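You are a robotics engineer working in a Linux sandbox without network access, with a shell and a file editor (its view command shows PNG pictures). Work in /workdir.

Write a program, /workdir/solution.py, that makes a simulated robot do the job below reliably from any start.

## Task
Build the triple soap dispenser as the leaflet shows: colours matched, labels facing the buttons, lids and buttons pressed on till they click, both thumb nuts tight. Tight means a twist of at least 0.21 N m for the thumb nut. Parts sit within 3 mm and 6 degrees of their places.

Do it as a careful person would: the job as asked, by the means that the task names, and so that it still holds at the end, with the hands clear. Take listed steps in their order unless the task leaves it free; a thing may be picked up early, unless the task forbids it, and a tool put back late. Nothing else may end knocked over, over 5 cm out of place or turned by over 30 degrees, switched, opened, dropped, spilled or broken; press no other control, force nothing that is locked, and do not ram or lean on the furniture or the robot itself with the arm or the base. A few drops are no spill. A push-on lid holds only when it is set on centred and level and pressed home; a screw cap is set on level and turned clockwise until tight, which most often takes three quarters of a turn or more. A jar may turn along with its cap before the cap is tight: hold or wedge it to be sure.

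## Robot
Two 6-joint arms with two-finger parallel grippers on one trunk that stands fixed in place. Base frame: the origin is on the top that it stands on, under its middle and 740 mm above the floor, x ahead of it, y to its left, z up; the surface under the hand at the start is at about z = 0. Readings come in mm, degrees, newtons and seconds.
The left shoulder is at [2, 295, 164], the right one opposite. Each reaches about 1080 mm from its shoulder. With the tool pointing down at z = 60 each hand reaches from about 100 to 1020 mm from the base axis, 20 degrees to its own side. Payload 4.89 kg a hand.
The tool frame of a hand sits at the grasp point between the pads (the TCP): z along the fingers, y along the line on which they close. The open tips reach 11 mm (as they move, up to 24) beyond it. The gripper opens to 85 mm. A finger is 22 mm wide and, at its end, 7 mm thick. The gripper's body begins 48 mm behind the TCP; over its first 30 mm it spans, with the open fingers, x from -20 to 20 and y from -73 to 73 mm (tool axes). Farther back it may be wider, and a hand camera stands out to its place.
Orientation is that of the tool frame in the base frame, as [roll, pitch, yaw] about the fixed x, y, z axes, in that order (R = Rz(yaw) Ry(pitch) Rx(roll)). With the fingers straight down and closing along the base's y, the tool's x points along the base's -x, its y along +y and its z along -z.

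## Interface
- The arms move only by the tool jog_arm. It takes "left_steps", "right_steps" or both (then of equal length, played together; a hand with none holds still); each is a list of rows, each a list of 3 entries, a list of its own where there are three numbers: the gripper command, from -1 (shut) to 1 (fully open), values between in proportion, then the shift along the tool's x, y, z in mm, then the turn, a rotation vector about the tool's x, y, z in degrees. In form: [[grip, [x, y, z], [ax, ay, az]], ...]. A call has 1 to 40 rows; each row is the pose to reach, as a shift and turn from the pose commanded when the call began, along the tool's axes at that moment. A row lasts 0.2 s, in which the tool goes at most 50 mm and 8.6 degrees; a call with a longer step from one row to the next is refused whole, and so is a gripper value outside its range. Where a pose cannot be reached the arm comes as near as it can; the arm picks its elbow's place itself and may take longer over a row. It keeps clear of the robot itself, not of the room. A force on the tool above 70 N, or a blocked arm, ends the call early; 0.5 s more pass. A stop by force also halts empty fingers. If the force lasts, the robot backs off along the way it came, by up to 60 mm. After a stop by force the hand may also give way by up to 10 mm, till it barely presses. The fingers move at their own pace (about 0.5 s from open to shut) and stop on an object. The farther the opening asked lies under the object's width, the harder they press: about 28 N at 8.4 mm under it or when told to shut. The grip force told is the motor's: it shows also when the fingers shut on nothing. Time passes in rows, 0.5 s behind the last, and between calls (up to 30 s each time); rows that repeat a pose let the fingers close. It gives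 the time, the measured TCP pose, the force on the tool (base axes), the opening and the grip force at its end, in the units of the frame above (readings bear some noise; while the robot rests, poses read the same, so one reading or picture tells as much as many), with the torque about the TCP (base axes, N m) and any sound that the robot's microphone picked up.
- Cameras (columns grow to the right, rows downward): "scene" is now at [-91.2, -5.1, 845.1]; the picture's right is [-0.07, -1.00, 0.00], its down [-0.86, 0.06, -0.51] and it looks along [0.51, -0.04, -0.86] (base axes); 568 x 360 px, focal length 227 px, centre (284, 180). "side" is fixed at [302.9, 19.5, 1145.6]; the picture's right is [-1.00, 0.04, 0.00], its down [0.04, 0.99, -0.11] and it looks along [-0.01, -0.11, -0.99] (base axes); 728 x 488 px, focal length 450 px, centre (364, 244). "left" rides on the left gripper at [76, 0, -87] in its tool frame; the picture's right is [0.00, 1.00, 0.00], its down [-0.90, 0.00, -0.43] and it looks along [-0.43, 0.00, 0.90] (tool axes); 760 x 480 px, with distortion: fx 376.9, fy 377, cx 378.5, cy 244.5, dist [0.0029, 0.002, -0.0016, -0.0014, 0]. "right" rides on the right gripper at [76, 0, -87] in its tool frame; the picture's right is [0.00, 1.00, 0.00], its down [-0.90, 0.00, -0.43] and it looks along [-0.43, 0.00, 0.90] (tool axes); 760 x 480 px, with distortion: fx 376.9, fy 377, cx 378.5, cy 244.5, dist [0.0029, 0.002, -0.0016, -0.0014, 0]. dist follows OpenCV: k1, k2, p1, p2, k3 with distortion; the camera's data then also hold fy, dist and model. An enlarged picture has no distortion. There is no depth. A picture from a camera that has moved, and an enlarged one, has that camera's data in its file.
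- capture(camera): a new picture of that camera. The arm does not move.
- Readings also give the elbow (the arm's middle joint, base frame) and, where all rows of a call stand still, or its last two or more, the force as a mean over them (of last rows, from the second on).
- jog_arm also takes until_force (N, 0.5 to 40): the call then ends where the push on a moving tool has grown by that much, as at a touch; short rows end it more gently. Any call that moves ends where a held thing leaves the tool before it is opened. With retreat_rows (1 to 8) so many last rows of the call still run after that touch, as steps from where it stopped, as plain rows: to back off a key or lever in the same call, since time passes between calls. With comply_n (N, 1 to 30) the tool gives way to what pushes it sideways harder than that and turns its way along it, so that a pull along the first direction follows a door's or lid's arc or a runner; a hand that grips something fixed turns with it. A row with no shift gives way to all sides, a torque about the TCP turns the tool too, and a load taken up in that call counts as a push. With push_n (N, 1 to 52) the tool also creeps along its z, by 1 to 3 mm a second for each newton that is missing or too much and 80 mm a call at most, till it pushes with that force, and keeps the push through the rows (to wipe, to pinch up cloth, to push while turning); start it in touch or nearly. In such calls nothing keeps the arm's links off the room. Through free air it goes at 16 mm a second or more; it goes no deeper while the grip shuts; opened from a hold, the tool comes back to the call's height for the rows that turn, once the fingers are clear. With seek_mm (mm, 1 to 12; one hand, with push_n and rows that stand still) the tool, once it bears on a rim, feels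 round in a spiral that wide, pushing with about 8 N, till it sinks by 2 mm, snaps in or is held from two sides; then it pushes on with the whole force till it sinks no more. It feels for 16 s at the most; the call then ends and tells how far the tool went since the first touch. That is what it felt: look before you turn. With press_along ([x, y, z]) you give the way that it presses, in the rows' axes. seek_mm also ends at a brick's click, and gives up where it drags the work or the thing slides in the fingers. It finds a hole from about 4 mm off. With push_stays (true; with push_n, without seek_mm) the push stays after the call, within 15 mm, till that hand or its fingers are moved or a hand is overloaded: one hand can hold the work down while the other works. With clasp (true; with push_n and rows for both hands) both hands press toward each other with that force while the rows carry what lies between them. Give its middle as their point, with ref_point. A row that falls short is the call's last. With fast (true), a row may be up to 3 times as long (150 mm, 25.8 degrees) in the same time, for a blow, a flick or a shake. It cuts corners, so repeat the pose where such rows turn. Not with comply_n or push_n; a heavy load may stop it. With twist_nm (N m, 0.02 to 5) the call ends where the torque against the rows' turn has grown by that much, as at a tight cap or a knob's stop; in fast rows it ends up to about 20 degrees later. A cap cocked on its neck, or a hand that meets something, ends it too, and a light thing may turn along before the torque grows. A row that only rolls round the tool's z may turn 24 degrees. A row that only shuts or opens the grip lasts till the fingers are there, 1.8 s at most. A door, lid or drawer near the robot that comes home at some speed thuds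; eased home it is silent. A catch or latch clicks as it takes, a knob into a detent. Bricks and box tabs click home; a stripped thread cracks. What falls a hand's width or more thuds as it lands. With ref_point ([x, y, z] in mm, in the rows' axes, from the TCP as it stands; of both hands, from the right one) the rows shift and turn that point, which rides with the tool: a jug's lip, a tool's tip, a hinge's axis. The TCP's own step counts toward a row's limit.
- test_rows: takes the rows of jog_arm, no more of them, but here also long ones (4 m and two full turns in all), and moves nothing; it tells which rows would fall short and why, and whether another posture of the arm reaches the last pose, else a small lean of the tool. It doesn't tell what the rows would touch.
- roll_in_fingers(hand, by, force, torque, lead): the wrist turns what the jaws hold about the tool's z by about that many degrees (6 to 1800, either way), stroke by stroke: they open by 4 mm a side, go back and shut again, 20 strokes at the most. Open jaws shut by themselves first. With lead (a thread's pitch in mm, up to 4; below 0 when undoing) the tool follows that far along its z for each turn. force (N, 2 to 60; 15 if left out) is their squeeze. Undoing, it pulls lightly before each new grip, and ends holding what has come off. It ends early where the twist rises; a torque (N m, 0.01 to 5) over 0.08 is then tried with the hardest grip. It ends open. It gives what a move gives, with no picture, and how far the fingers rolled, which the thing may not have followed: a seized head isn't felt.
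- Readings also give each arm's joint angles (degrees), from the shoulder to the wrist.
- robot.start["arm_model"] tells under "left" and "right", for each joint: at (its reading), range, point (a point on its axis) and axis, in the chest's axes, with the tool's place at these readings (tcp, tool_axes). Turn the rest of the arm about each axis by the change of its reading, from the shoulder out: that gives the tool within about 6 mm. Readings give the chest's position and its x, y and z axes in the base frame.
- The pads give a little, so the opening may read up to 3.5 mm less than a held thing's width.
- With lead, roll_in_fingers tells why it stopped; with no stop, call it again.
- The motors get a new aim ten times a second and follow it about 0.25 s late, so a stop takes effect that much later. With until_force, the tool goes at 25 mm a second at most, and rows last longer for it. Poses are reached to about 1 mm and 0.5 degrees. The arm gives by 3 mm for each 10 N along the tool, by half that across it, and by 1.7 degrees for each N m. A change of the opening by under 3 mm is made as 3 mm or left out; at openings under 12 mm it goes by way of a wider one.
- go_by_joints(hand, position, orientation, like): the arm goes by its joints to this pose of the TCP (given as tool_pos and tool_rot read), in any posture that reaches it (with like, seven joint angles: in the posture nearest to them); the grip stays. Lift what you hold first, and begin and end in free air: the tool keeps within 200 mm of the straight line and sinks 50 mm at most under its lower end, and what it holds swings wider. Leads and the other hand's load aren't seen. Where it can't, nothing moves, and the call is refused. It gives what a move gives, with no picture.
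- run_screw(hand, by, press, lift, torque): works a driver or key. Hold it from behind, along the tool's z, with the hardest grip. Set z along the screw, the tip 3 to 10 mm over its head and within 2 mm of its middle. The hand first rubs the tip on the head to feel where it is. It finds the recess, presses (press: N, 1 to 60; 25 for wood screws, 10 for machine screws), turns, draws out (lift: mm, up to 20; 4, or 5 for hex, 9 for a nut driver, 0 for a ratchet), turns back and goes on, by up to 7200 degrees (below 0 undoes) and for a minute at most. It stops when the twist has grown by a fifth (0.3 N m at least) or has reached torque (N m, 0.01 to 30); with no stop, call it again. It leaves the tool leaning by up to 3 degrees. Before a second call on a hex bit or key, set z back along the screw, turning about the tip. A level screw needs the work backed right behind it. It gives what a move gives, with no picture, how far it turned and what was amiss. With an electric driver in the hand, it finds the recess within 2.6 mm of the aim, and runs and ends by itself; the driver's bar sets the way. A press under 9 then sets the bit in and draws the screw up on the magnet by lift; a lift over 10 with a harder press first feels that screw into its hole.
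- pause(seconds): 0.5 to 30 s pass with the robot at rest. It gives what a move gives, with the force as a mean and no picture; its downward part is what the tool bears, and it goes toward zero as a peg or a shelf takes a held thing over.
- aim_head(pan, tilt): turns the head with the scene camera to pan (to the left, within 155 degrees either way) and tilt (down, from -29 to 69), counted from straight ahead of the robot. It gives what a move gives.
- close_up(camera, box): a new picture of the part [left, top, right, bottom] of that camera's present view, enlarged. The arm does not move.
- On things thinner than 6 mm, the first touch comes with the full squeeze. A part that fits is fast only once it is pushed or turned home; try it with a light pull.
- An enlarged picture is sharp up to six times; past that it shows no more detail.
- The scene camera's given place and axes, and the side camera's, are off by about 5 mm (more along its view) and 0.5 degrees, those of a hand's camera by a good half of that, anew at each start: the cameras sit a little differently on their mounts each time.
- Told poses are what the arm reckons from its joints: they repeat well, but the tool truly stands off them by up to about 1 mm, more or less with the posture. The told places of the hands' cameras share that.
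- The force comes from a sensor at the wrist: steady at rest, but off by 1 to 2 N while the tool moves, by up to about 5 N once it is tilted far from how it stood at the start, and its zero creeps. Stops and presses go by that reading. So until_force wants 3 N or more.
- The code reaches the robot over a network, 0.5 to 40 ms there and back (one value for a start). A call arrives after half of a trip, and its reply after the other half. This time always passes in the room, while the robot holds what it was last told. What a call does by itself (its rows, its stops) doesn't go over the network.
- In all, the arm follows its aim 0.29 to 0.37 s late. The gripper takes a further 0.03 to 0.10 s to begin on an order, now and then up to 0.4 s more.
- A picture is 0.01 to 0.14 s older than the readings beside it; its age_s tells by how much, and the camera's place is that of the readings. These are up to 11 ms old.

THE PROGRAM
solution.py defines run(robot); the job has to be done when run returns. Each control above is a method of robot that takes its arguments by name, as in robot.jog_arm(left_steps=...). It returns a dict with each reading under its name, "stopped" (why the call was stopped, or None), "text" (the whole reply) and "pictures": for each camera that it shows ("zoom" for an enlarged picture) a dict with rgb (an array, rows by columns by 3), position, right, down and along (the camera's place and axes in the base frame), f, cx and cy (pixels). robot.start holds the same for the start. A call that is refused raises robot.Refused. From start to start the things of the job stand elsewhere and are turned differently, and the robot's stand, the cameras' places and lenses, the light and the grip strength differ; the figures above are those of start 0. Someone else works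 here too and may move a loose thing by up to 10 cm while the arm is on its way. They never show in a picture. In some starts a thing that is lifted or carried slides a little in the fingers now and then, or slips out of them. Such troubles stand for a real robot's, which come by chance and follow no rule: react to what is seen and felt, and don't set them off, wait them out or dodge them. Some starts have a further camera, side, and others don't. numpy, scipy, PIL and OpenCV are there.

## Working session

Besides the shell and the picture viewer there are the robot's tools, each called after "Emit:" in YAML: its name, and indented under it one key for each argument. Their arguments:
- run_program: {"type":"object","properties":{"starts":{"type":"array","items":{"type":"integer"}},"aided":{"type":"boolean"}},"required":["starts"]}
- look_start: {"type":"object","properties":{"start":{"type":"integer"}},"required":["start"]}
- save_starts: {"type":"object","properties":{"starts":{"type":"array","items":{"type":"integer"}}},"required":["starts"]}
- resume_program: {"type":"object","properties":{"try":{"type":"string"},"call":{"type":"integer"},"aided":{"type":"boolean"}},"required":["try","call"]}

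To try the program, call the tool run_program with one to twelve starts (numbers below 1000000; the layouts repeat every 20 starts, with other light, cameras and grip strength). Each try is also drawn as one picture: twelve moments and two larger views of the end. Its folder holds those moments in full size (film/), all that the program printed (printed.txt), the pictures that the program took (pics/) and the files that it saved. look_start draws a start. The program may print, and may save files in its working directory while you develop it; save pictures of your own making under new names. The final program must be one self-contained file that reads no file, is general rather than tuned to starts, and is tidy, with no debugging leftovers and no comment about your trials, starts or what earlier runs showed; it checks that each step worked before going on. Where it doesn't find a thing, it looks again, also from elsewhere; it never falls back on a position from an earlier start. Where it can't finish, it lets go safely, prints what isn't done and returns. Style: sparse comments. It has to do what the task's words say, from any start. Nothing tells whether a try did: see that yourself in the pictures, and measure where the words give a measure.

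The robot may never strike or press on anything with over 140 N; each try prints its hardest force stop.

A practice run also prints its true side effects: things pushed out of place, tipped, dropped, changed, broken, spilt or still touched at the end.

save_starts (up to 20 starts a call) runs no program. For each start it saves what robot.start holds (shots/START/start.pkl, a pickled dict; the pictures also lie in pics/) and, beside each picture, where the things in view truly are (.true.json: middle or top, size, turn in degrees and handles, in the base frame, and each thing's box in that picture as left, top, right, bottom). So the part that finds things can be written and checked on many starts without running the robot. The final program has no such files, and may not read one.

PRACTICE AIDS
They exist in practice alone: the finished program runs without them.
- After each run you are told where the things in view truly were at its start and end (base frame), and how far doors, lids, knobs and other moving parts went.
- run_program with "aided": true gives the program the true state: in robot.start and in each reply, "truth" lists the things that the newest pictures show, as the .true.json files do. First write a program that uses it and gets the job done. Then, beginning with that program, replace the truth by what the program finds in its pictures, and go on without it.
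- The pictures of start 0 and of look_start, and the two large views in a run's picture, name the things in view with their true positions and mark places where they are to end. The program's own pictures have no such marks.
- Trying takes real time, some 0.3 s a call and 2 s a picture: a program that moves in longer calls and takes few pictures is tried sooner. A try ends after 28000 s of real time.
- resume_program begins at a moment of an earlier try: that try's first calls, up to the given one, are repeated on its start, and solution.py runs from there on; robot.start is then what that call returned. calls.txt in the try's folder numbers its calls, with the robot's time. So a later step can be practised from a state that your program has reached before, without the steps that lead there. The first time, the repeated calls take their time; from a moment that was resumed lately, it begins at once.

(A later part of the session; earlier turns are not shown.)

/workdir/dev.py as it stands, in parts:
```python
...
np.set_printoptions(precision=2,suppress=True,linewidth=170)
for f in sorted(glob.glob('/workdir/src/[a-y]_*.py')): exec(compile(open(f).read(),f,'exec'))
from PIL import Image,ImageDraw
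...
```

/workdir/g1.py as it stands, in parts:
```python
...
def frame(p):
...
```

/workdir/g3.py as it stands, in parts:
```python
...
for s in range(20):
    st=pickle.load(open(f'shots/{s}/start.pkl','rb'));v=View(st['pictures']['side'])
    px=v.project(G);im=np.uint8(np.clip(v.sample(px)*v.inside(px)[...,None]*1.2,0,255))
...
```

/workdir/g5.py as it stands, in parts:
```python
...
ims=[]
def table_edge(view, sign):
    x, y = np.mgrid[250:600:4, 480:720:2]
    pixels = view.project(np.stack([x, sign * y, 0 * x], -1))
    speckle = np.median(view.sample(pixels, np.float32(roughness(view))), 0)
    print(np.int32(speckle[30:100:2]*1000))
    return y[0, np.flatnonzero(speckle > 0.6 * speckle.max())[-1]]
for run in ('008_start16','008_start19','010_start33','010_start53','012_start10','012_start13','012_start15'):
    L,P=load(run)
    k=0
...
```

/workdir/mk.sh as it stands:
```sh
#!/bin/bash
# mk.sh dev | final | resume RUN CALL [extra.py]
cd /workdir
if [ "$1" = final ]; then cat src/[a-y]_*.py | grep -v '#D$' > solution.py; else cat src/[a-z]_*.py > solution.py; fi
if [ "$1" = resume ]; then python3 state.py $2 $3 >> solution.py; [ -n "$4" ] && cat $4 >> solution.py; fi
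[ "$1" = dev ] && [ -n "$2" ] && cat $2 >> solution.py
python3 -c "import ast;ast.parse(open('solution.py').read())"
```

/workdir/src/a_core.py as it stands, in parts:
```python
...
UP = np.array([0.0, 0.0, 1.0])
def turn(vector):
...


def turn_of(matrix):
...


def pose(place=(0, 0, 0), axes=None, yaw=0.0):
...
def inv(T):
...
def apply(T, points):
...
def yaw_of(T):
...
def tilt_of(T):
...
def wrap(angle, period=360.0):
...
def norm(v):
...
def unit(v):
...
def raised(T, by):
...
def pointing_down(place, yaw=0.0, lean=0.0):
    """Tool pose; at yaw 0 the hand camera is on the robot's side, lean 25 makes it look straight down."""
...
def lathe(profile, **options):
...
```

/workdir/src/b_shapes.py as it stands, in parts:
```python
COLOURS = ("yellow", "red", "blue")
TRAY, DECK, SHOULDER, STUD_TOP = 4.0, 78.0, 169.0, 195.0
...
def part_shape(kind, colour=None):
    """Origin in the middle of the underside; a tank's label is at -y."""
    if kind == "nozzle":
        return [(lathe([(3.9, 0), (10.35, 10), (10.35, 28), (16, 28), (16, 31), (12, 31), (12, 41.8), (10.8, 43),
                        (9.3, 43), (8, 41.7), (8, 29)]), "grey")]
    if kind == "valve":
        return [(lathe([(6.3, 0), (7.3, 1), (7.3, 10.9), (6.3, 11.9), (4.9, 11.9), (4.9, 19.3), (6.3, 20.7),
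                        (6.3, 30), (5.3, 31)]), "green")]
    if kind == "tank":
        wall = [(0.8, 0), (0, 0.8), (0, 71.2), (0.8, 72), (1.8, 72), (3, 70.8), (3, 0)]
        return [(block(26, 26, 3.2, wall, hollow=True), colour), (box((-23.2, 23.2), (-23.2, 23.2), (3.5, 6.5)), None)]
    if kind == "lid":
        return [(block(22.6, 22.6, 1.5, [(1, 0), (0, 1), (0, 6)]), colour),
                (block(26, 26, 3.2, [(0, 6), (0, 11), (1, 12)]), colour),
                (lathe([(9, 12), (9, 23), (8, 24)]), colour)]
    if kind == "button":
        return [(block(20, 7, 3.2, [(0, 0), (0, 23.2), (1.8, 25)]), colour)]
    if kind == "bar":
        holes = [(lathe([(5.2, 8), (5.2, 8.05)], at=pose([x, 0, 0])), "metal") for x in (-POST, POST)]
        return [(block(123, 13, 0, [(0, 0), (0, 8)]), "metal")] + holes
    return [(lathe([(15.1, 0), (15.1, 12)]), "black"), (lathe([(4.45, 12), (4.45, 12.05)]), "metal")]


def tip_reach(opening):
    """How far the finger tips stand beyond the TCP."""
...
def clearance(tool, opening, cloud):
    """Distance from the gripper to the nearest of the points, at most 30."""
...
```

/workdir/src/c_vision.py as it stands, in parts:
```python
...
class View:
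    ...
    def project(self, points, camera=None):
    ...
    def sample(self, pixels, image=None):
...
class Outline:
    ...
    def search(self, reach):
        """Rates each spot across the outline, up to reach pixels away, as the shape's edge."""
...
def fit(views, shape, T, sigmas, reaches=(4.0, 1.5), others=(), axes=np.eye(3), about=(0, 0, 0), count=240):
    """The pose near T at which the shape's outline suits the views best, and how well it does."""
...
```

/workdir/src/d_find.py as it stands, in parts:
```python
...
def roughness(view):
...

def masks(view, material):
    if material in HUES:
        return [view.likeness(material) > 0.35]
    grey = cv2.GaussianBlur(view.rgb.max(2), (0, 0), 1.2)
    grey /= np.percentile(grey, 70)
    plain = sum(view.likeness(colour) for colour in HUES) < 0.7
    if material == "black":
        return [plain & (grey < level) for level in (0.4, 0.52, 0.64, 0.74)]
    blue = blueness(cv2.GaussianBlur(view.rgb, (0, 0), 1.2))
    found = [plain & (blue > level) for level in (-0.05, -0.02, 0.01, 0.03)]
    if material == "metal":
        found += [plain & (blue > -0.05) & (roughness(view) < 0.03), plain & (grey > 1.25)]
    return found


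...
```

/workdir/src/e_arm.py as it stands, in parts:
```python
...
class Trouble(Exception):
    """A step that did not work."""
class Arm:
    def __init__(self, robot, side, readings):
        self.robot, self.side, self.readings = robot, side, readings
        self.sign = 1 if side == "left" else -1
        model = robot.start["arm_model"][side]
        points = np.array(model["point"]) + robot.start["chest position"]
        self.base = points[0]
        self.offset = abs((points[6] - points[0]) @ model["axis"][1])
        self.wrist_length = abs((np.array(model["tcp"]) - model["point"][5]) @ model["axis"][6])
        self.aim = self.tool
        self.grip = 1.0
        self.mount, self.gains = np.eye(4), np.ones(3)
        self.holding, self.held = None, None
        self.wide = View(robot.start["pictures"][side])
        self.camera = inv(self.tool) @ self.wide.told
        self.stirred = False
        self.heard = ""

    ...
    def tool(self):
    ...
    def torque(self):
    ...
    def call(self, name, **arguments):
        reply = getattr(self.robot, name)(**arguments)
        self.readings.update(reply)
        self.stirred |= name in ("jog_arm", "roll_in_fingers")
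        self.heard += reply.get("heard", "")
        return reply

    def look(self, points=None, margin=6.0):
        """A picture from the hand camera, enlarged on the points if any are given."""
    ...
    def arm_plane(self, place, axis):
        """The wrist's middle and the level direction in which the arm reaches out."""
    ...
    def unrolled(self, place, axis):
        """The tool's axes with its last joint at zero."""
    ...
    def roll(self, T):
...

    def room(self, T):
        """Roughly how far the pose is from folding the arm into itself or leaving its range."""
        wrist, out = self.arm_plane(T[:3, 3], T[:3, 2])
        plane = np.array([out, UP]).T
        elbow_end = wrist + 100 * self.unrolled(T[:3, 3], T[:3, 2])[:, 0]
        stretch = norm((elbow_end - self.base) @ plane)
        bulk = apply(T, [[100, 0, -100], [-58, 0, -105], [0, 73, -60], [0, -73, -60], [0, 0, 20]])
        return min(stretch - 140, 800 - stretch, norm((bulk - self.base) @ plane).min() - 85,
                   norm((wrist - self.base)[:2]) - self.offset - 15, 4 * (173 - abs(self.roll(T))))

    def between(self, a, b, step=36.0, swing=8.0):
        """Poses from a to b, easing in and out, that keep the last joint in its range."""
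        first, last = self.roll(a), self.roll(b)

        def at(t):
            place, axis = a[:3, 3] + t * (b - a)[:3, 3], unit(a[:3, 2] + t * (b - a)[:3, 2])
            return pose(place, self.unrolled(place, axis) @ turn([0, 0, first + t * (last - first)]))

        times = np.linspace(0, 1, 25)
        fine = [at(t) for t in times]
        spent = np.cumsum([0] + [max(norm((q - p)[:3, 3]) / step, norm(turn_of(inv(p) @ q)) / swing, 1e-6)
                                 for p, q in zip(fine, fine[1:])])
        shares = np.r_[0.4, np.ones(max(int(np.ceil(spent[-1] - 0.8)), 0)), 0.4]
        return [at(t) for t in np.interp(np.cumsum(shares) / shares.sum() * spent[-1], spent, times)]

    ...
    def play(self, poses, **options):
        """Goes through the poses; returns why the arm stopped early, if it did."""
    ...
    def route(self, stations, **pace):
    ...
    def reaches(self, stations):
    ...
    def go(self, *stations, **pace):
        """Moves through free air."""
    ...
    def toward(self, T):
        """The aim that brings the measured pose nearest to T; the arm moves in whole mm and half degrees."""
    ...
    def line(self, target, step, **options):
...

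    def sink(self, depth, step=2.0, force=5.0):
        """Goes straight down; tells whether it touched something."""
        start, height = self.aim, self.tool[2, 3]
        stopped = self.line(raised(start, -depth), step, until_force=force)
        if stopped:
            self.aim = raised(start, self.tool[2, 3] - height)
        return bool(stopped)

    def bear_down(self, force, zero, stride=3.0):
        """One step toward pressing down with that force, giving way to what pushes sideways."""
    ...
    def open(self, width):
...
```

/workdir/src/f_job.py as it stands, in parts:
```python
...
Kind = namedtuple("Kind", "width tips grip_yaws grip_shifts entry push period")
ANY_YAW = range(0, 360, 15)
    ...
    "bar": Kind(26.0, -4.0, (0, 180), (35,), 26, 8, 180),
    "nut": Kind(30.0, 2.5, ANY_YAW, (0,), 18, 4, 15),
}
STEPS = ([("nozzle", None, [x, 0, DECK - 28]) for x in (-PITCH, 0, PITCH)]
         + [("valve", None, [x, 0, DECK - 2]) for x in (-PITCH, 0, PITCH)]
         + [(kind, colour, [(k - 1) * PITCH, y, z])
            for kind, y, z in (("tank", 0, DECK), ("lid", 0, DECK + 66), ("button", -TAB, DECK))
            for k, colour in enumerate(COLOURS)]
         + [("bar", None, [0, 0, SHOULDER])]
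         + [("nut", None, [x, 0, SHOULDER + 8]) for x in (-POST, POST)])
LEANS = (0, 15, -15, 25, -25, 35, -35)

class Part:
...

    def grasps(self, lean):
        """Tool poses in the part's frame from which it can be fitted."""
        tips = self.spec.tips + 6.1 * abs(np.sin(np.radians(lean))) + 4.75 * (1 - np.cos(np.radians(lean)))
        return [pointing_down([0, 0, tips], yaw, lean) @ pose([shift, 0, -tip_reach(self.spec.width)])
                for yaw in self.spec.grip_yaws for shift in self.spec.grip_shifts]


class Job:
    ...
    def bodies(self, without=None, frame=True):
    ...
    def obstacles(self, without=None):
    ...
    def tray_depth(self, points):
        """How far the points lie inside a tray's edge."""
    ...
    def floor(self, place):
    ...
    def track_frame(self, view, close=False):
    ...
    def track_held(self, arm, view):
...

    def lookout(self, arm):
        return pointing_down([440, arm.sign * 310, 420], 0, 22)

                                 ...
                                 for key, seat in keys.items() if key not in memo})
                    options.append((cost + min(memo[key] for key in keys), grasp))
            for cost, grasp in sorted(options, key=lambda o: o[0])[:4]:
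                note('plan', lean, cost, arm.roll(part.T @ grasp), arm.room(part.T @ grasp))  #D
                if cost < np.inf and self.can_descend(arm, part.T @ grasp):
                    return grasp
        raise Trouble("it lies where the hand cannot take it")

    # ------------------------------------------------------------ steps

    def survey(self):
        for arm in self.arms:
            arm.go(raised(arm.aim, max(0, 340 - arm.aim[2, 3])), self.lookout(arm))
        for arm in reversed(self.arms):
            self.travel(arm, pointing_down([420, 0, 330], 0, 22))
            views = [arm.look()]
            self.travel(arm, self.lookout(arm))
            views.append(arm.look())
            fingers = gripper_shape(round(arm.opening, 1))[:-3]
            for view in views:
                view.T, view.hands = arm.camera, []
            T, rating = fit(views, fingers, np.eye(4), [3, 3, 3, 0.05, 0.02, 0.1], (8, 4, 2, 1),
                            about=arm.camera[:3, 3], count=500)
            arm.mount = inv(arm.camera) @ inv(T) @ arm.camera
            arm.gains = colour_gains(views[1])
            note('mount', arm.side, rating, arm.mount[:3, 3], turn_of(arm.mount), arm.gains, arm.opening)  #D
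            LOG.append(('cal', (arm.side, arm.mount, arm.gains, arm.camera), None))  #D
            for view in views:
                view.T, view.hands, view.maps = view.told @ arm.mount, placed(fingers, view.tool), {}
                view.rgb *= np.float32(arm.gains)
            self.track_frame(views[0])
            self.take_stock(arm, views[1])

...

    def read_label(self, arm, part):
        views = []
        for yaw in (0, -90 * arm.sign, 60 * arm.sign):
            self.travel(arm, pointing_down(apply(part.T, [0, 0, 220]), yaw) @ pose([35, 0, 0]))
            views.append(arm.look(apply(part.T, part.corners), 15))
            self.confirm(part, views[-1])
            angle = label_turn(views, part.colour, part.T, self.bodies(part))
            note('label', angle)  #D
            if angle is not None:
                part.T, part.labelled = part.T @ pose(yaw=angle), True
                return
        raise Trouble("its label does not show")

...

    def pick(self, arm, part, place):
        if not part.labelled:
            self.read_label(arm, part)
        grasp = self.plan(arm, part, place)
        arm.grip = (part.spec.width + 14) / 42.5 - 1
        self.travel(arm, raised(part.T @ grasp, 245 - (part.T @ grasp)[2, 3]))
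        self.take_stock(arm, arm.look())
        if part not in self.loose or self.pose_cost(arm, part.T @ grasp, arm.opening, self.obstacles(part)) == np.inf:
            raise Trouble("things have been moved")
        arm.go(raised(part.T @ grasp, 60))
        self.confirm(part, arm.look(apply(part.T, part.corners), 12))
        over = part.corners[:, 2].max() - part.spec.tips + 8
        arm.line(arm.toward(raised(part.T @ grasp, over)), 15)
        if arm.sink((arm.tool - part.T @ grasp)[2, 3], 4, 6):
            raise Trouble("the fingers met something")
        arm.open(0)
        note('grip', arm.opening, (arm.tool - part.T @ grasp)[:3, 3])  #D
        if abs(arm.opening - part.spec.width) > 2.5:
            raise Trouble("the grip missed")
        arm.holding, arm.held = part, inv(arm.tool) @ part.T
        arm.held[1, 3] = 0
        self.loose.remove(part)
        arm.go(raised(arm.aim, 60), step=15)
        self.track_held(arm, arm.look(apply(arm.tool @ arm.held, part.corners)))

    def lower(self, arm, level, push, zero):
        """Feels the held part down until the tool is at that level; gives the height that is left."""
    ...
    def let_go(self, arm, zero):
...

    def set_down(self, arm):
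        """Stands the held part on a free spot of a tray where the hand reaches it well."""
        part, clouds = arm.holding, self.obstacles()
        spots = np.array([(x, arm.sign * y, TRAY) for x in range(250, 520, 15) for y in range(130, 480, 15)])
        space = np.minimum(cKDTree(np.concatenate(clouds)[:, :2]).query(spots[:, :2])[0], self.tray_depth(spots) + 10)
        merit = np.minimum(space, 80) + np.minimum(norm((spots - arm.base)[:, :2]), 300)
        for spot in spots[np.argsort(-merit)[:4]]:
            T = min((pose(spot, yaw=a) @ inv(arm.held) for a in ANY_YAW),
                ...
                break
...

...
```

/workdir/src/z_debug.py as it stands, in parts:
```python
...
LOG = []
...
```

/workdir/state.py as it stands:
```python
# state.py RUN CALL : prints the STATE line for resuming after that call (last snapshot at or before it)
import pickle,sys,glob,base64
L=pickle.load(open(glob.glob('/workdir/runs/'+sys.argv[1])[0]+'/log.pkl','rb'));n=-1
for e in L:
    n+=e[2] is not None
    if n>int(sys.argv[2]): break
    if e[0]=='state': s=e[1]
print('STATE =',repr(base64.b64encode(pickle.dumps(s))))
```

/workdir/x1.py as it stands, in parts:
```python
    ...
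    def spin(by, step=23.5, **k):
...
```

View /tmp/a.png

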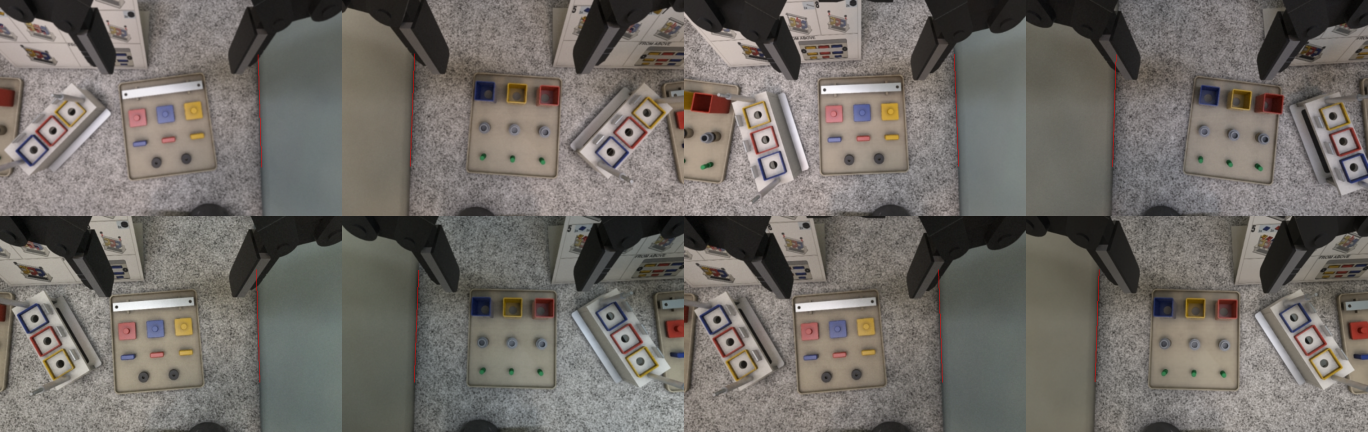

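```bash
cd /workdir && python3 - <<'E'
import re
def sub(f,a,b,cnt=1):
    s=open(f).read(); assert a in s,(f,a); open(f,'w').write(s.replace(a,b,cnt))
def cut(f,a,b,new):
    s=open(f).read(); i=s.index(a); j=s.index(b,i+1) if b else len(s); open(f,'w').write(s[:i]+new+s[j:])
sub('src/b_shapes.py','''    return [(lathe([(15.1, 0), (15.1, 12)]), "black"), (lathe([(4.45, 12), (4.45, 12.05)]), "metal")]''',
'''    return [(lathe([(14.8, 5), (14.8, 16)]), "black"), (lathe([(4.25, 16), (4.25, 16.05)]), "metal"),
            (lathe([(8, 0), (8, 5)]), None)]''')
sub('src/d_find.py','def masks(','''def table_edge(view, sign):
    """How far the speckled top reaches to that side; a wall stands there."""
    x, y = np.mgrid[250:600:4, 480:720:2]
    speckle = np.median(view.sample(view.project(np.stack([x, sign * y, 0 * x], -1)), np.float32(roughness(view))), 0)
    return np.clip(y[0, np.flatnonzero(speckle >= 0.6 * speckle.max())[-1]], 550, 640)


def masks(''')
f='src/e_arm.py'
sub(f,'''        self.aim = self.tool
        self.grip = 1.0''','''        self.upper, self.fore = (norm(np.cross(points[k + 1] - points[k], model["axis"][1])) for k in (2, 3))
        self.wall = 550.0
        self.aim = self.tool
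        self.grip = 1.0''')
cut(f,'    def room(','    def between(','''    def room(self, T):
        """Roughly how far the pose is from folding the arm, leaving its range, or meeting a wall or the other arm."""
        wrist, out = self.arm_plane(T[:3, 3], T[:3, 2])
        plane = np.array([out, UP]).T
        r, z = (wrist + 100 * self.unrolled(T[:3, 3], T[:3, 2])[:, 0] - self.base) @ plane
        stretch = np.hypot(r, z)
        bend = np.arccos(np.clip((self.upper ** 2 + stretch ** 2 - self.fore ** 2) / (2 * self.upper * stretch), -1, 1))
        joints = np.array([self.base + out * self.upper * np.cos(np.arctan2(z, r) + bend), self.base + out * r, wrist])
        bulk = apply(T, [[100, 0, -100], [-58, 0, -105], [0, 73, -60], [0, -73, -60], [0, 0, 20]])
        return min(stretch - 140, 800 - stretch, norm((bulk - self.base) @ plane).min() - 85,
                   norm((wrist - self.base)[:2]) - self.offset - 15, 4 * (173 - abs(self.roll(T))),
                   self.wall - 70 - (self.sign * joints[:, 1]).max(), self.wall - 20 - (self.sign * bulk[:, 1]).max(),
                   norm((T[:3, 3] - self.base * [1, -1, 1])[:2]) - 270)

''')
sub(f,'name in ("jog_arm", "roll_in_fingers")','name == "jog_arm"')
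sub(f,'''    def sink(''','''    def spin(self, angle, **options):
        """Rolls the hand, clockwise as it looks."""
        n = int(np.ceil(abs(angle) / 23.5))
        return self.play([self.aim @ pose(yaw=angle * i / n) for i in range(1, n + 1)], **options)

    def sink(''')
f='src/f_job.py'
sub(f,'"nut": Kind(30.0, 2.5, ANY_YAW, (0,), 18, 4, 15)','"nut": Kind(29.5, 5.0, ANY_YAW, (0,), 18, 5, 15)')
cut(f,'    def lookout(','    # ------------------------------------------------------------ steps','''    def park(self, arm):
        rest = pointing_down([400, arm.sign * 310, 600])
        if norm((arm.aim - rest)[:3, 3]) > 20:
            arm.go(*self.stations(arm, arm.aim, rest))

    def travel(self, arm, target):
        self.park(self.arms[arm is self.arms[0]])
        arm.go(*self.stations(arm, arm.aim, target))

    def stations(self, arm, start, target):
        """The way up, across and down to the target; it bows outward where the arm needs the room."""
        load = np.r_[[[0, 0, 30]], apply(arm.held, arm.holding.corners) if arm.holding else np.zeros((0, 3))]
        hang = max(-(load @ T[2, :3]).min() for T in (start, target))
        far = norm((target - start)[:2, 3]) > 12 or norm(turn_of(inv(start) @ target)) > 8
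        level = max(start[2, 3], target[2, 3], STUD_TOP + 20 + hang if far else 0)
        up, over = (raised(T, max(min(level, 340) - T[2, 3], 0)) for T in (start, target))
        across, via = arm.between(up, over), []
        for bow in (60, 120, 180):
            way = arm.between(up, via[0]) + arm.between(via[0], over) if via else across
            if min(map(arm.room, way)) > min(arm.room(up), arm.room(over), 8) - 3:
                break
            via = [pose([bow, 0, 0]) @ across[len(across) // 2]]
        return [up] * int(up[2, 3] > start[2, 3] + 1) + via + [over] * int(over[2, 3] > target[2, 3] + 1) + [target]

    def pose_cost(self, arm, T, opening, clouds, watch=None):
        """How awkward it is to come straight down to that pose; infinite where it can't be done."""
        room = min(arm.room(raised(T, z)) for z in np.linspace(0, max(280 - T[2, 3], 40), 4))
        if room < 8:
            return np.inf
        cost = abs(arm.roll(T)) / 30 + max(0, 30 - room) / 3
        for cloud in clouds:
            if norm(cloud[:, :2] - T[:2, 3]).min() < 190:
                gap = min(clearance(raised(T, z), opening, cloud) for z in (0, 20, 50))
                if gap < 1.5:
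                    return np.inf
                cost += max(0, 13 - gap) ** 2 / 5
                if watch is not None:
                    ray = (raised(T, 25) @ arm.camera)[:3, 3] - watch
                    along = (cloud - watch) @ unit(ray)
                    beside = norm(np.cross(cloud - watch, unit(ray)))
                    cost += 6 * ((along > 20) & (along < norm(ray)) & (beside < 6)).any()
        return cost

    def end_cost(self, arm, part, end, grasp, clouds):
        return self.pose_cost(arm, end @ grasp, part.spec.width + 8, clouds, apply(end, [0, 0, part.spec.entry]))

    def best_end(self, arm, end):
        """The like of that pose to which the arm brings its part most easily."""
        part, clouds = arm.holding, self.obstacles()
        costs = [self.end_cost(arm, part, T, inv(arm.held), clouds) for T in part.alike(end)]
        if min(costs) == np.inf:
            raise Trouble("the hand has no room to put it there")
        return part.alike(end)[np.argmin(costs)]

    def can_descend(self, arm, T):
        self.park(self.arms[arm is self.arms[0]])
        return arm.reaches(self.stations(arm, arm.aim, raised(T, 130)) + [raised(T, 60), T])

    def plan(self, part, end, leans):
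        """The arm and the grasp that bring the part to the end pose, leaning no more than need be."""
        clouds = self.obstacles(part)
        for arm, lean in itertools.product(self.arms[::1 if part.T[1, 3] > self.frame[1, 3] else -1], leans):
            options, memo = [], {}
            for grasp in part.grasps(lean):
                cost = self.pose_cost(arm, part.T @ grasp, part.spec.width + 14, clouds)
                if cost < np.inf:
                    ends = {tuple(np.round(T @ grasp, 2).ravel() + 0.0): T for T in part.alike(end)}
                    memo.update({key: self.end_cost(arm, part, T, grasp, clouds)
                                 for key, T in ends.items() if key not in memo})
                    options.append((cost + min(memo[key] for key in ends), grasp))
            for cost, grasp in sorted(options, key=lambda o: o[0])[:4]:
                if cost < np.inf and self.can_descend(arm, part.T @ grasp):
                    note('plan', arm.side, lean, cost, arm.roll(part.T @ grasp), arm.room(part.T @ grasp))  #D
                    return arm, grasp
        return None, None

''')
sub(f,'''    def grasps(self, lean):''','''    def alike(self, T):
        return [T @ pose(yaw=a) for a in range(0, 360, self.spec.period)]

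    def grasps(self, lean):''')
cut(f,'    def survey(','            fingers = gripper','''    def survey(self):
        for arm in sorted(self.arms, key=lambda arm: -abs(arm.aim[1, 3])):
            self.park(arm)
        for arm in reversed(self.arms):
            views = []
            for place in ([420, 0, 330], [440, arm.sign * 310, 420]):
                self.travel(arm, pointing_down(place, 0, 22))
                views.append(arm.look())
''')
sub(f,'''            self.track_frame(views[0])
''','''            arm.wall = table_edge(views[1], arm.sign)
            self.track_frame(views[0])
''')
cut(f,'    def read_label(','            views.append(arm.look(apply(part.T, part.corners), 15))','''    def read_label(self, part):
        views = []
        for yaw, arm in itertools.product((0, -90, 90), self.arms):
            T = pointing_down(apply(part.T, [0, 0, 150]), yaw) @ pose([60, 0, 0])
            if self.pose_cost(arm, T, 85, self.obstacles()) == np.inf:
                continue
            arm.grip = 1.0
            self.travel(arm, T)
''')
cut(f,'    def pick(','        arm.grip = (part.spec.width + 14)','''    def pick(self, arm, part, grasp):
''')
cut(f,'    def set_down(',None,'''    def free_spot(self, part):
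        """A clear place, on a tray if there is one, that both hands reach from straight above."""
        spots = np.array([(x, y, 0.0) for x in range(250, 500, 15) for y in range(-345, 350, 15)])
        depth = self.tray_depth(spots) if self.trays else np.full(len(spots), -100.0)
        space = cKDTree(np.concatenate(self.obstacles(part))[:, :2]).query(spots[:, :2])[0]
        merit = (np.minimum(np.minimum(space, abs(depth) + 10), 75) + 20 * (depth > 0)
                 - 0.03 * norm(spots - part.T[:3, 3]))
        for spot in spots[np.argsort(-merit)]:
            if all(arm.room(pointing_down(spot + z * UP)) > 25 for arm in self.arms for z in (30, 280)):
                return pose(spot + self.floor(spot) * UP)
        raise Trouble("there is no place to set it down")

    def set_down(self, arm, spot):
        part = arm.holding
        self.travel(arm, raised(self.best_end(arm, spot) @ inv(arm.held), 25))
        zero = arm.force
        arm.sink(30, 2, 4)
        part.T = arm.tool @ arm.held
        part.T = pose([*part.T[:2, 3], spot[2, 3]], yaw=yaw_of(part.T))
        self.loose.insert(0, part)
        self.let_go(arm, zero)

    def insert(self, arm, place):
        part, entry = arm.holding, arm.holding.spec.entry
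        seat = inv(self.frame) @ self.best_end(arm, self.frame @ pose(place))

        def goal(height):
            return raised(self.frame @ seat @ inv(arm.held), height)

        self.travel(arm, goal(max(STUD_TOP + 20 - place[2], 60)))
        view = arm.look()
        self.track_held(arm, view)
        if not self.track_frame(view):
            raise Trouble("the frame is not in sight")
        arm.go(goal(entry + 14), step=20)
        view = arm.look(np.r_[apply(arm.tool @ arm.held, part.corners), apply(self.frame @ seat, part.corners)], 15)
        self.track_held(arm, view)
        self.track_frame(view, True)
        arm.line(arm.toward(goal(entry + 9)), 5)
        arm.line(arm.toward(goal(entry + 4)), 5)
        zero, arm.heard = arm.force, ""
        note('hover', (inv(self.frame @ seat) @ arm.tool @ arm.held)[:3, 3], zero)  #D
        left = self.lower(arm, goal(THREAD * (part.kind == "nut"))[2, 3], part.spec.push, zero)
        note('down', left, (inv(self.frame @ seat) @ arm.tool @ arm.held)[:3, 3])  #D
        if (arm.tool - goal(0))[2, 3] > entry - 2.5:
            raise Trouble("it does not go in")
        part.T = seat
        self.fitted.append(part)
        self.let_go(arm, zero)

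    def offset(self, arm, part):
        """How far a picture shows a fitted part to be from its seat, and how well it shows it."""
        seat = self.frame @ part.T
        view = arm.look(apply(seat, part.corners), 20)
        T, rating = fit([view], part.shape, seat, [1, 1, 4, 0, 0, 0.3], (5, 2, 0.8), self.bodies(part), count=500)
        note('offset', rating, (T - seat)[:3, 3])  #D
        return (T - seat)[:3, 3], rating

    def press(self, arm, part):
        """Presses a fitted part home with the shut finger tips."""
        height, clouds = part.corners[:, 2].max() + tip_reach(0), self.obstacles(part)
        poses = [self.frame @ part.T @ pointing_down([0, 0, height], yaw) @ pose([shift, 0, 0])
                 for yaw in part.spec.grip_yaws for shift in part.spec.grip_shifts]
        T = min(poses, key=lambda T: self.pose_cost(arm, T, 0, clouds) + norm(turn_of(inv(arm.aim) @ T)))
        arm.grip = -1.0
        self.travel(arm, raised(T, part.spec.entry + 8))
        arm.line(arm.toward(raised(T, part.spec.entry + 3)), 5)
        zero = arm.force
        arm.sink(part.spec.entry + 8, 3)
        note('top', (arm.tool - T)[:3, 3], arm.opening)  #D
        for _ in range(20):
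            felt = arm.bear_down(58, zero)
            note('press', (arm.tool - T)[2, 3], felt, arm.heard)  #D
            home = (arm.tool - T)[2, 3] < 1.2 and felt > 12 if part.kind == "valve" else "snap" in arm.heard
            if home or felt > 55:
                break
        arm.go(raised(T, 30), step=15)
        return home

    def screw(self, arm, part):
        """Runs the nut down in long strokes, then tightens it by feel; tells whether it is tight."""
        centre = apply(self.frame @ part.T, [0, 0, 6 + tip_reach(part.spec.width)])

        def upright(roll):
            return pose(centre, arm.unrolled(centre, -UP) @ turn([0, 0, roll]))

        def take(roll):
            arm.spin(roll - arm.roll(arm.aim))
            arm.line(arm.toward(upright(roll)), 5)
            zeros = arm.force, arm.torque
            arm.open(0)
            arm.line(raised(arm.aim, -2), 5)
            return zeros

        arm.line(arm.toward(raised(upright(arm.roll(arm.aim)), 30)), 10)
        if arm.sink(30, 4):
            return False
        for _ in range(20):
            zero, felt, stiff = take(-165)[0], [], None
            while len(felt) < 2 and not stiff:
                stiff = arm.spin(165, twist_nm=0.12)
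                felt.append(arm.tool[:3, 3] + 0.1 * (arm.force - zero))
                note('half', arm.tool[:3, 3] - centre, arm.force - zero, arm.torque[2], arm.opening, bool(stiff), arm.heard)  #D
            centre[:2] = np.mean(felt, 0)[:2]
            arm.open(part.spec.width + 10)
            if stiff and self.offset(arm, part)[0][2] > 4:
                take(165)
                arm.spin(-330)
                arm.open(part.spec.width + 10)
            elif stiff:
                zero, twist = take(-100)[1], 0.0
                for _ in range(20):
                    arm.spin(3)
                    twist = (arm.torque - zero)[2]
                    note('twist', twist, arm.heard)  #D
                    if twist > TIGHT:
                        break
                arm.open(part.spec.width + 10)
                if twist > TIGHT:
                    return True
        return False

    def step(self, kind, colour, place):
        part = self.search(kind, colour)
        if not part.labelled:
            self.read_label(part)
        leans = LEANS[:1] if kind == "nut" else LEANS
        arm, grasp = self.plan(part, self.frame @ pose(place), leans)
        if not arm:
            spot = self.free_spot(part)
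            arm, grasp = self.plan(part, spot, LEANS)
            if arm:
                self.pick(arm, part, grasp)
                self.set_down(arm, spot)
                arm, grasp = self.plan(part, self.frame @ pose(place), leans)
        if not arm:
            raise Trouble("it lies where no hand can take it")
        self.pick(arm, part, grasp)
        self.insert(arm, place)
        self.offset(arm, part)
        if kind in ("lid", "button", "valve"):
            note('home', self.press(arm, part))
        if kind == "nut":
            note('tight', self.screw(arm, part))

    def build(self):
        if self.frame is None:
            self.survey()
        for kind, colour, place in STEPS[len(self.fitted):]:
            for attempt in range(4):
                note('=====', kind, colour, place)  #D
                try:
                    self.step(kind, colour, place)
                    break
                except Trouble as trouble:
                    print(kind, colour, trouble)
                    note('TROUBLE', trouble)  #D
                    for arm in self.arms:
                        if arm.holding:
                            arm.look()
                            arm.go(raised(arm.aim, 340 - arm.aim[2, 3]))
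                            arm.look()
                            return
            else:
                return
        for arm in self.arms:
            self.park(arm)


def run(robot):
    Job(robot).build()
''')
sub(f,'LEANS = (0, 15','THREAD, TIGHT = 12.0, 0.33\nLEANS = (0, 15')
E
cat > ed.py <<'E'
def sub(f,a,b,cnt=1):
    f='/workdir/src/'+f;s=open(f).read(); assert a in s,(f,a); open(f,'w').write(s.replace(a,b,cnt))
def cut(f,a,b,new):
    f='/workdir/src/'+f;s=open(f).read(); i=s.index(a); j=s.index(b,i+1) if b else len(s); open(f,'w').write(s[:i]+new+s[j:])
A,B,C,D,E,F='a_core.py','b_shapes.py','c_vision.py','d_find.py','e_arm.py','f_job.py'
E
cat > dry.py <<'E'
# dry planning of all steps on the 20 layouts
from dev import *
def note(*a): pass
class R:
    Refused=Exception
    def test_rows(s,**k): return {'text':''}
FR="0(364,-59,92) 1(345,-36,-14) 2(334,3,103) 3(370,19,33) 4(416,-34,-95) 5(323,-40,-17) 6(356,-60,85) 7(324,-25,172) 8(350,-31,-159) 9(368,-38,34) 10(297,-18,-169) 11(346,-4,-16) 12(382,14,-21) 13(381,19,32) 14(345,46,-170) 15(336,-45,83) 16(360,11,136) 17(295,-21,-85) 18(315,-46,48) 19(338,-70,-161)"
FR=[eval(x[x.index('('):]) for x in FR.split()]
SH={0:-30,1:15,2:18,3:28,4:0,5:25,6:-20,7:-30,8:-10,9:-15,10:18,11:0,12:22,13:22,14:22,15:-28,16:20,17:0,18:-8,19:-27}
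for s in map(int,sys.argv[1:]):
    r=R();r.start=pickle.load(open(f'shots/{s}/start.pkl','rb'));job=Job(r)
    job.frame=pose([*FR[s][:2],0],yaw=FR[s][2]);seen={}
    for f in glob.glob(f'shots/{s}/**/*.true.json',recursive=True):
        d=json.load(open(f))
        for t in (d if isinstance(d,list) else d.get('things',d)): seen[(t['name'],tuple(t['centre']))]=t
    tk=[t for t in seen.values() if 'soap tank' in t['name']];br=[t for t in seen.values() if 'bar' in t['name']][0]
    TL=pose([*np.mean([t['centre'][:2] for t in tk],0),0],yaw=tk[0]['yaw']+90);TR=pose([*br['centre'][:2],0],yaw=wrap(br['yaw']+90,180))
    job.trays=[(TL@pose([-98,0,0]),np.array([136,151])),(TR@pose([-110,0,0]),np.array([136,151]))]
    for i,y in enumerate((-86,0,86)):
        for k,c,T in (('tank',COLOURS[i],TL@pose([0,y,4],yaw=-90)),('nozzle',None,TL@pose([-100,y,4])),('valve',None,TL@pose([-185,y,4])),('lid',COLOURS[i],TR@pose([-75,y,4])),('button',COLOURS[i],TR@pose([-152,y,4],yaw=90))):
            job.loose.append(Part(k,c,T))
    job.loose+=[Part('bar',None,TR@pose([0,0,13],yaw=90))]+[Part('nut',None,TR@pose([-215,y,4])) for y in (-45,45)]
    for a in job.arms: a.wall=600+a.sign*SH[s];a.aim=pointing_down([400,a.sign*310,600])
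    job.park=lambda a:None;out=[];t0=time.time()
    for kind,colour,place in STEPS:
        part=job.search(kind,colour);leans=LEANS[:1] if kind=='nut' else LEANS;tag=''
        arm,g=job.plan(part,job.frame@pose(place),leans)
        if not arm:
            spot=job.free_spot(part);arm,g=job.plan(part,spot,LEANS);tag=f'({arm and arm.side[0]}{spot[:2,3]})';part.T=spot
            arm,g=job.plan(part,job.frame@pose(place),leans)
        if not arm: out.append(kind+'FAIL');job.loose.remove(part);continue
        job.loose.remove(part);arm.holding,arm.held=part,inv(g);end=job.best_end(arm,job.frame@pose(place))
        st=job.stations(arm,raised(part.T@g,60),raised(end@g,60));a0=arm.aim;arm.aim=raised(part.T@g,60);m=min(map(arm.room,arm.route(st)));arm.aim=a0
        arm.holding=None;part.T=inv(job.frame)@end;job.fitted.append(part)
        out.append(f"{kind[:2]}{tag}:{arm.side[0]}{round(180-tilt_of(g)) or ''}"+(f'!{m:.0f}' if m<8 else '')+('V' if len(st)>3 else ''))
    print(s,' '.join(out),round(time.time()-t0))
E
(python3 dry.py 0 1 2 3 4 5 6 7 8 9 > /tmp/d1 & python3 dry.py 10 11 12 13 14 15 16 17 18 19 > /tmp/d2; wait; cat /tmp/d1 /tmp/d2)
```

```text
Traceback (most recent call last):
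  File "/workdir/dry.py", line 27, in <module>
    arm,g=job.plan(part,job.frame@pose(place),leans)
          ~~~~~~~~^^^^^^^^^^^^^^^^^^^^^^^^^^^^^^^^^^
  File "/workdir/src/f_job.py", line 223, in plan
    note('plan', arm.side, lean, cost, arm.roll(part.T @ grasp), arm.room(part.T @ grasp))  #D
    ^^^^
NameError: name 'note' is not defined. Did you mean: 'None'?
Traceback (most recent call last):
  File "/workdir/dry.py", line 27, in <module>
    arm,g=job.plan(part,job.frame@pose(place),leans)
          ~~~~~~~~^^^^^^^^^^^^^^^^^^^^^^^^^^^^^^^^^^
  File "/workdir/src/f_job.py", line 223, in plan
    note('plan', arm.side, lean, cost, arm.roll(part.T @ grasp), arm.room(part.T @ grasp))  #D
    ^^^^
NameError: name 'note' is not defined. Did you mean: 'None'?
```

```bash
cd /workdir && cat >> dev.py <<'E'
VERBOSE=[0];LOG=[]
def note(*a):
    if VERBOSE[0]: print(*[round(x,2) if isinstance(x,float) else x for x in a])
E
export OMP_NUM_THREADS=1 OPENBLAS_NUM_THREADS=1; (python3 dry.py 0 1 2 3 4 5 6 7 8 9 > /tmp/d1 & python3 dry.py 10 11 12 13 14 15 16 17 18 19 > /tmp/d2; wait; cat /tmp/d1 /tmp/d2)
```

```text
0 no:l no:l no:l va:l15 va:l va:l ta:l ta:l ta:l li:r li:r li:r bu:r bu:r bu:r ba:r nu(r[ 355. -315.]):r nu(r[ 340. -315.]):r 25
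1 no:l no:l no:l va:l va:l va:l ta:l ta:l ta:l li:r15 li:r li:r bu:r bu:r bu:r ba:r nu(r[ 370. -315.]):r nu(r[ 325. -285.]):r 20
2 no:l no:l no:l va:l va:l va:l15 ta:l ta:l ta:l li:r li:r li:r bu:r bu:r bu:r ba:r nu(r[ 340. -315.]):r nu:r 26
3 no:l no:l no:l va:l va:l va:l15 ta:l ta:l ta:l li:r li:r li:r bu:r bu:r bu:r ba:r nu(r[ 355. -315.]):r nu:r 22
4 no:l no:l no:l va:l va:l va:l15 ta:l ta:l ta:l li:r li:r li:r bu:r bu:r bu:r ba:r nu(r[ 370. -315.]):r nu(r[ 325. -285.]):r 26
5 no:l no:l no:l va:l va:l15 va:l15 ta:l ta:l ta:l li:r15 li:r li:r bu(r[ 355. -300.]):l bu:r bu:r ba:r nu(r[ 340. -315.]):r nu(r[ 325. -285.]):r 22
6 no:l no:l no:l va:l15 va:l15 va:l15 ta:l ta:l ta:l li:r li:r li:r bu:r15 bu:r15 bu:r ba:r nu(r[ 340. -315.]):r nu(r[ 325. -285.]):r 27
7 no:l no:l no:lV va:l15!8 va:l15!6 va:l15!6 ta:l ta:l ta:l li:r li:r li:r bu:r15 bu:r bu:r ba:r nu(r[ 325. -285.]):r nu(r[ 295. -240.]):r 18
8 no:l no:l no:l va:l va:l va:l15 ta:l ta:l ta:l li:r li:r li:r bu:r bu:r bu:r ba:r nu(r[ 340. -315.]):r nu:r 24
9 no:l no:l no:l va:l!8 va:l va:l ta:l ta:l ta:l li:r li:r li:r bu:r bu:r bu:r ba:r nu(r[ 340. -315.]):r nu(r[ 325. -285.]):r 24
10 no:l no:l no:l va:l15 va:l15 va:l25 ta:l ta:l ta:l li:r li:r li:r bu:r15 bu:r15 bu:rV ba:r nu(r[ 325. -285.]):r nu(r[ 295. -240.]):l 19
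11 no:l no:l no:l va:l va:l va:l15 ta:l ta:l ta:l li:r li:r li:r bu:r bu:r bu:r ba:r nu(r[ 340. -315.]):r nu(r[ 310. -255.]):r 20
12 no:l no:l no:l va:l va:l va:l ta:l ta:l ta:l li:r li:r li:r bu:r bu:r bu:r ba:r nu(r[ 340. -315.]):r nu:r 20
13 no:l no:l no:l va:l va:l va:l ta:l ta:l ta:l li:r li:r li:r bu:r bu:r bu:r ba:r nu:r nu:r 21
14 no:l no:l no:l va:l va:l va:l15 ta:l ta:l ta:l li:r li:r li:r bu:r bu:r bu:r ba:r nu(r[ 340. -315.]):r nu(r[ 295. -240.]):r 23
15 no:l!7 no:l no:l va:l15!5V va:l15V va:l25V ta:l ta:l ta:l li:r li:r li:r bu:r15 bu:r15 bu:r ba:r nu(r[ 340. -315.]):r nu(r[ 340. -315.]):r 24
16 no:l no:l no:l va:l va:l va:l ta:l ta:l ta:l li:r li:r li:r bu:r bu:r bu:r ba:r nu(r[ 340. -315.]):r nu:r 24
17 no:l no:l no:l va:l15 va:l15 va:l25 ta:l ta:l ta:l li:r li:r li:r bu:r15 bu:r bu:r ba:r nu(r[ 340. -315.]):r nu(r[ 310. -255.]):r 19
18 no:l no:l no:l va:l15 va:l va:l15 ta:l ta:l ta:l li:r li:r li:r bu:r15 bu:r bu:r ba:r nu(r[ 340. -315.]):r nu(r[ 325. -285.]):r 27
19 no:l no:l no:l va:l15 va:lV va:lV ta:l ta:l ta:l li:r li:r li:r bu:r bu:r bu:r ba:r nu(r[ 370. -315.]):r nu:r 25
```

```bash
cd /workdir && ./mk.sh dev
```

```text
(no output)
```

Emit:
run_program:
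  starts: [100,105,115]
  aided: true

```text
start 100: the program ran to its end; ended at 376 s after 285 calls; force stops 0; side effects: dispenser tank yellow is still touched; picture: runs/015_start100/film.png
truly, at the start (base frame, mm): dispenser frame middle [364.0, -59.0, 97.0], turned 92.0 degrees; dispenser nozzle middle [368.0, 310.0, 26.0], turned -88.0 degrees; rubber valve middle [283.0, 307.0, 20.0], turned -88.0 degrees; soap tank middle [470.0, 227.0, 40.0], turned -88.0 degrees; dispenser nozzle middle [370.0, 224.0, 26.0], turned -88.0 degrees; rubber valve middle [285.0, 221.0, 20.0], turned -88.0 degrees; soap tank middle [473.0, 141.0, 40.0], turned -88.0 degrees; dispenser nozzle middle [373.0, 138.0, 26.0], turned -88.0 degrees; rubber valve middle [288.0, 135.0, 20.0], turned -88.0 degrees; soap tank middle [468.0, 313.0, 40.0], turned -88.0 degrees; lock bar middle [485.0, -388.0, 17.0], turned -90.0 degrees; tank lid middle [409.0, -473.0, 16.0], turned -90.0 degrees; push button middle [332.0, -473.0, 17.0], turned -90.0 degrees; tank lid middle [410.0, -301.0, 16.0], turned -90.0 degrees; push button middle [333.0, -387.0, 17.0], turned -90.0 degrees; tank lid middle [410.0, -387.0, 16.0], turned -90.0 degrees
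truly, at the end (base frame, mm): dispenser frame middle [364.0, -59.0, 97.0], turned 92.0 degrees; dispenser nozzle middle [361.0, 12.0, 72.0], turned -41.0 degrees; rubber valve middle [362.0, 12.0, 91.0], turned -42.0 degrees; soap tank middle [372.0, -134.0, 297.0], turned 91.0 degrees; dispenser nozzle middle [363.0, -58.0, 72.0], turned -116.0 degrees; rubber valve middle [364.0, -58.0, 92.0], turned -117.0 degrees; soap tank middle [473.0, 141.0, 40.0], turned -88.0 degrees; dispenser nozzle middle [366.0, -129.0, 72.0], turned -102.0 degrees; rubber valve middle [366.0, -129.0, 92.0], turned -31.0 degrees; soap tank middle [468.0, 313.0, 40.0], turned -88.0 degrees; lock bar middle [485.0, -388.0, 17.0], turned -90.0 degrees; tank lid middle [409.0, -473.0, 16.0], turned -90.0 degrees; push button middle [332.0, -473.0, 17.0], turned -90.0 degrees; tank lid middle [410.0, -301.0, 16.0], turned -90.0 degrees; push button middle [333.0, -387.0, 17.0], turned -90.0 degrees; tank lid middle [410.0, -387.0, 16.0], turned -90.0 degrees
tank yellow it does not go in
real 393 cpu 40

start 105: the program ran to its end; ended at 632 s after 463 calls; force stops 0; side effects: none; picture: runs/015_start105/film.png
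truly, at the start (base frame, mm): dispenser frame middle [323.0, -40.0, 97.0], turned -17.0 degrees; dispenser nozzle middle [298.0, 370.0, 26.0], turned -88.0 degrees; rubber valve middle [213.0, 368.0, 20.0], turned -88.0 degrees; soap tank middle [400.0, 287.0, 40.0], turned -88.0 degrees; dispenser nozzle middle [300.0, 284.0, 26.0], turned -88.0 degrees; rubber valve middle [215.0, 282.0, 20.0], turned -88.0 degrees; soap tank middle [403.0, 201.0, 40.0], turned -88.0 degrees; dispenser nozzle middle [303.0, 198.0, 26.0], turned -88.0 degrees; rubber valve middle [218.0, 196.0, 20.0], turned -88.0 degrees; soap tank middle [398.0, 373.0, 40.0], turned -88.0 degrees; lock bar middle [443.0, -341.0, 17.0], turned -88.0 degrees; tank lid middle [372.0, -430.0, 16.0], turned -88.0 degrees; push button middle [295.0, -433.0, 17.0], turned -88.0 degrees; tank lid middle [364.0, -258.0, 16.0], turned -88.0 degrees; push button middle [291.0, -347.0, 17.0], turned -88.0 degrees; tank lid middle [368.0, -344.0, 16.0], turned -88.0 degrees
truly, at the end (base frame, mm): dispenser frame middle [323.0, -40.0, 97.0], turned -17.0 degrees; dispenser nozzle middle [256.0, -19.0, 72.0], turned 132.0 degrees; rubber valve middle [323.0, -40.0, 93.0], turned -90.0 degrees; soap tank middle [256.0, -19.0, 114.0], turned -18.0 degrees; dispenser nozzle middle [389.0, -61.0, 72.0], turned -152.0 degrees; rubber valve middle [389.0, -61.0, 92.0], turned 150.0 degrees; soap tank middle [323.0, -40.0, 114.0], turned -18.0 degrees; dispenser nozzle middle [323.0, -40.0, 72.0], turned -136.0 degrees; rubber valve middle [256.0, -19.0, 93.0], turned 135.0 degrees; soap tank middle [390.0, -61.0, 114.0], turned -17.0 degrees; lock bar middle [443.0, -341.0, 17.0], turned -88.0 degrees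; tank lid middle [256.0, -19.0, 156.0], turned -107.0 degrees; push button middle [357.0, -429.0, 11.0], turned -91.0 degrees; tank lid middle [323.0, -40.0, 156.0], turned -18.0 degrees; push button middle [291.0, -347.0, 17.0], turned -88.0 degrees; tank lid middle [390.0, -61.0, 156.0], turned -107.0 degrees
button yellow it is not where it was
button yellow it is not where it was
button yellow it is not where it was
button yellow it is not where it was
real 599 cpu 58

start 115: the program ran to its end; ended at 1127 s after 796 calls; force stops 0; side effects: none; picture: runs/015_start115/film.png
truly, at the start (base frame, mm): dispenser frame middle [336.0, -45.0, 97.0], turned 83.0 degrees; dispenser nozzle middle [270.0, 353.0, 26.0], turned -85.0 degrees; rubber valve middle [185.0, 345.0, 20.0], turned -85.0 degrees; soap tank middle [377.0, 275.0, 40.0], turned -85.0 degrees; dispenser nozzle middle [277.0, 267.0, 26.0], turned -85.0 degrees; rubber valve middle [192.0, 260.0, 20.0], turned -85.0 degrees; soap tank middle [384.0, 190.0, 40.0], turned -85.0 degrees; dispenser nozzle middle [284.0, 181.0, 26.0], turned -85.0 degrees; rubber valve middle [200.0, 174.0, 20.0], turned -85.0 degrees; soap tank middle [369.0, 361.0, 40.0], turned -85.0 degrees; lock bar middle [433.0, -371.0, 17.0], turned -87.0 degrees; tank lid middle [362.0, -460.0, 16.0], turned -87.0 degrees; push button middle [285.0, -463.0, 17.0], turned -87.0 degrees; tank lid middle [354.0, -288.0, 16.0], turned -87.0 degrees; push button middle [281.0, -377.0, 17.0], turned -87.0 degrees; tank lid middle [358.0, -374.0, 16.0], turned -87.0 degrees
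truly, at the end (base frame, mm): dispenser frame middle [336.0, -45.0, 97.0], turned 83.0 degrees; dispenser nozzle middle [327.0, -115.0, 72.0], turned -107.0 degrees; rubber valve middle [344.0, 24.0, 92.0], turned -78.0 degrees; soap tank middle [327.0, -114.0, 114.0], turned 83.0 degrees; dispenser nozzle middle [344.0, 24.0, 72.0], turned -137.0 degrees; rubber valve middle [336.0, -45.0, 92.0], turned -123.0 degrees; soap tank middle [336.0, -45.0, 114.0], turned 83.0 degrees; dispenser nozzle middle [335.0, -45.0, 72.0], turned -168.0 degrees; rubber valve middle [327.0, -115.0, 92.0], turned -109.0 degrees; soap tank middle [344.0, 24.0, 114.0], turned 83.0 degrees; lock bar middle [336.0, -45.0, 173.0], turned -97.0 degrees; tank lid middle [327.0, -114.0, 156.0], turned -7.0 degrees; push button middle [374.0, -120.0, 91.0], turned -97.0 degrees; tank lid middle [336.0, -45.0, 156.0], turned -97.0 degrees; push button middle [382.0, -51.0, 91.0], turned -97.0 degrees; tank lid middle [344.0, 24.0, 156.0], turned -7.0 degrees
real 1296 cpu 82
```

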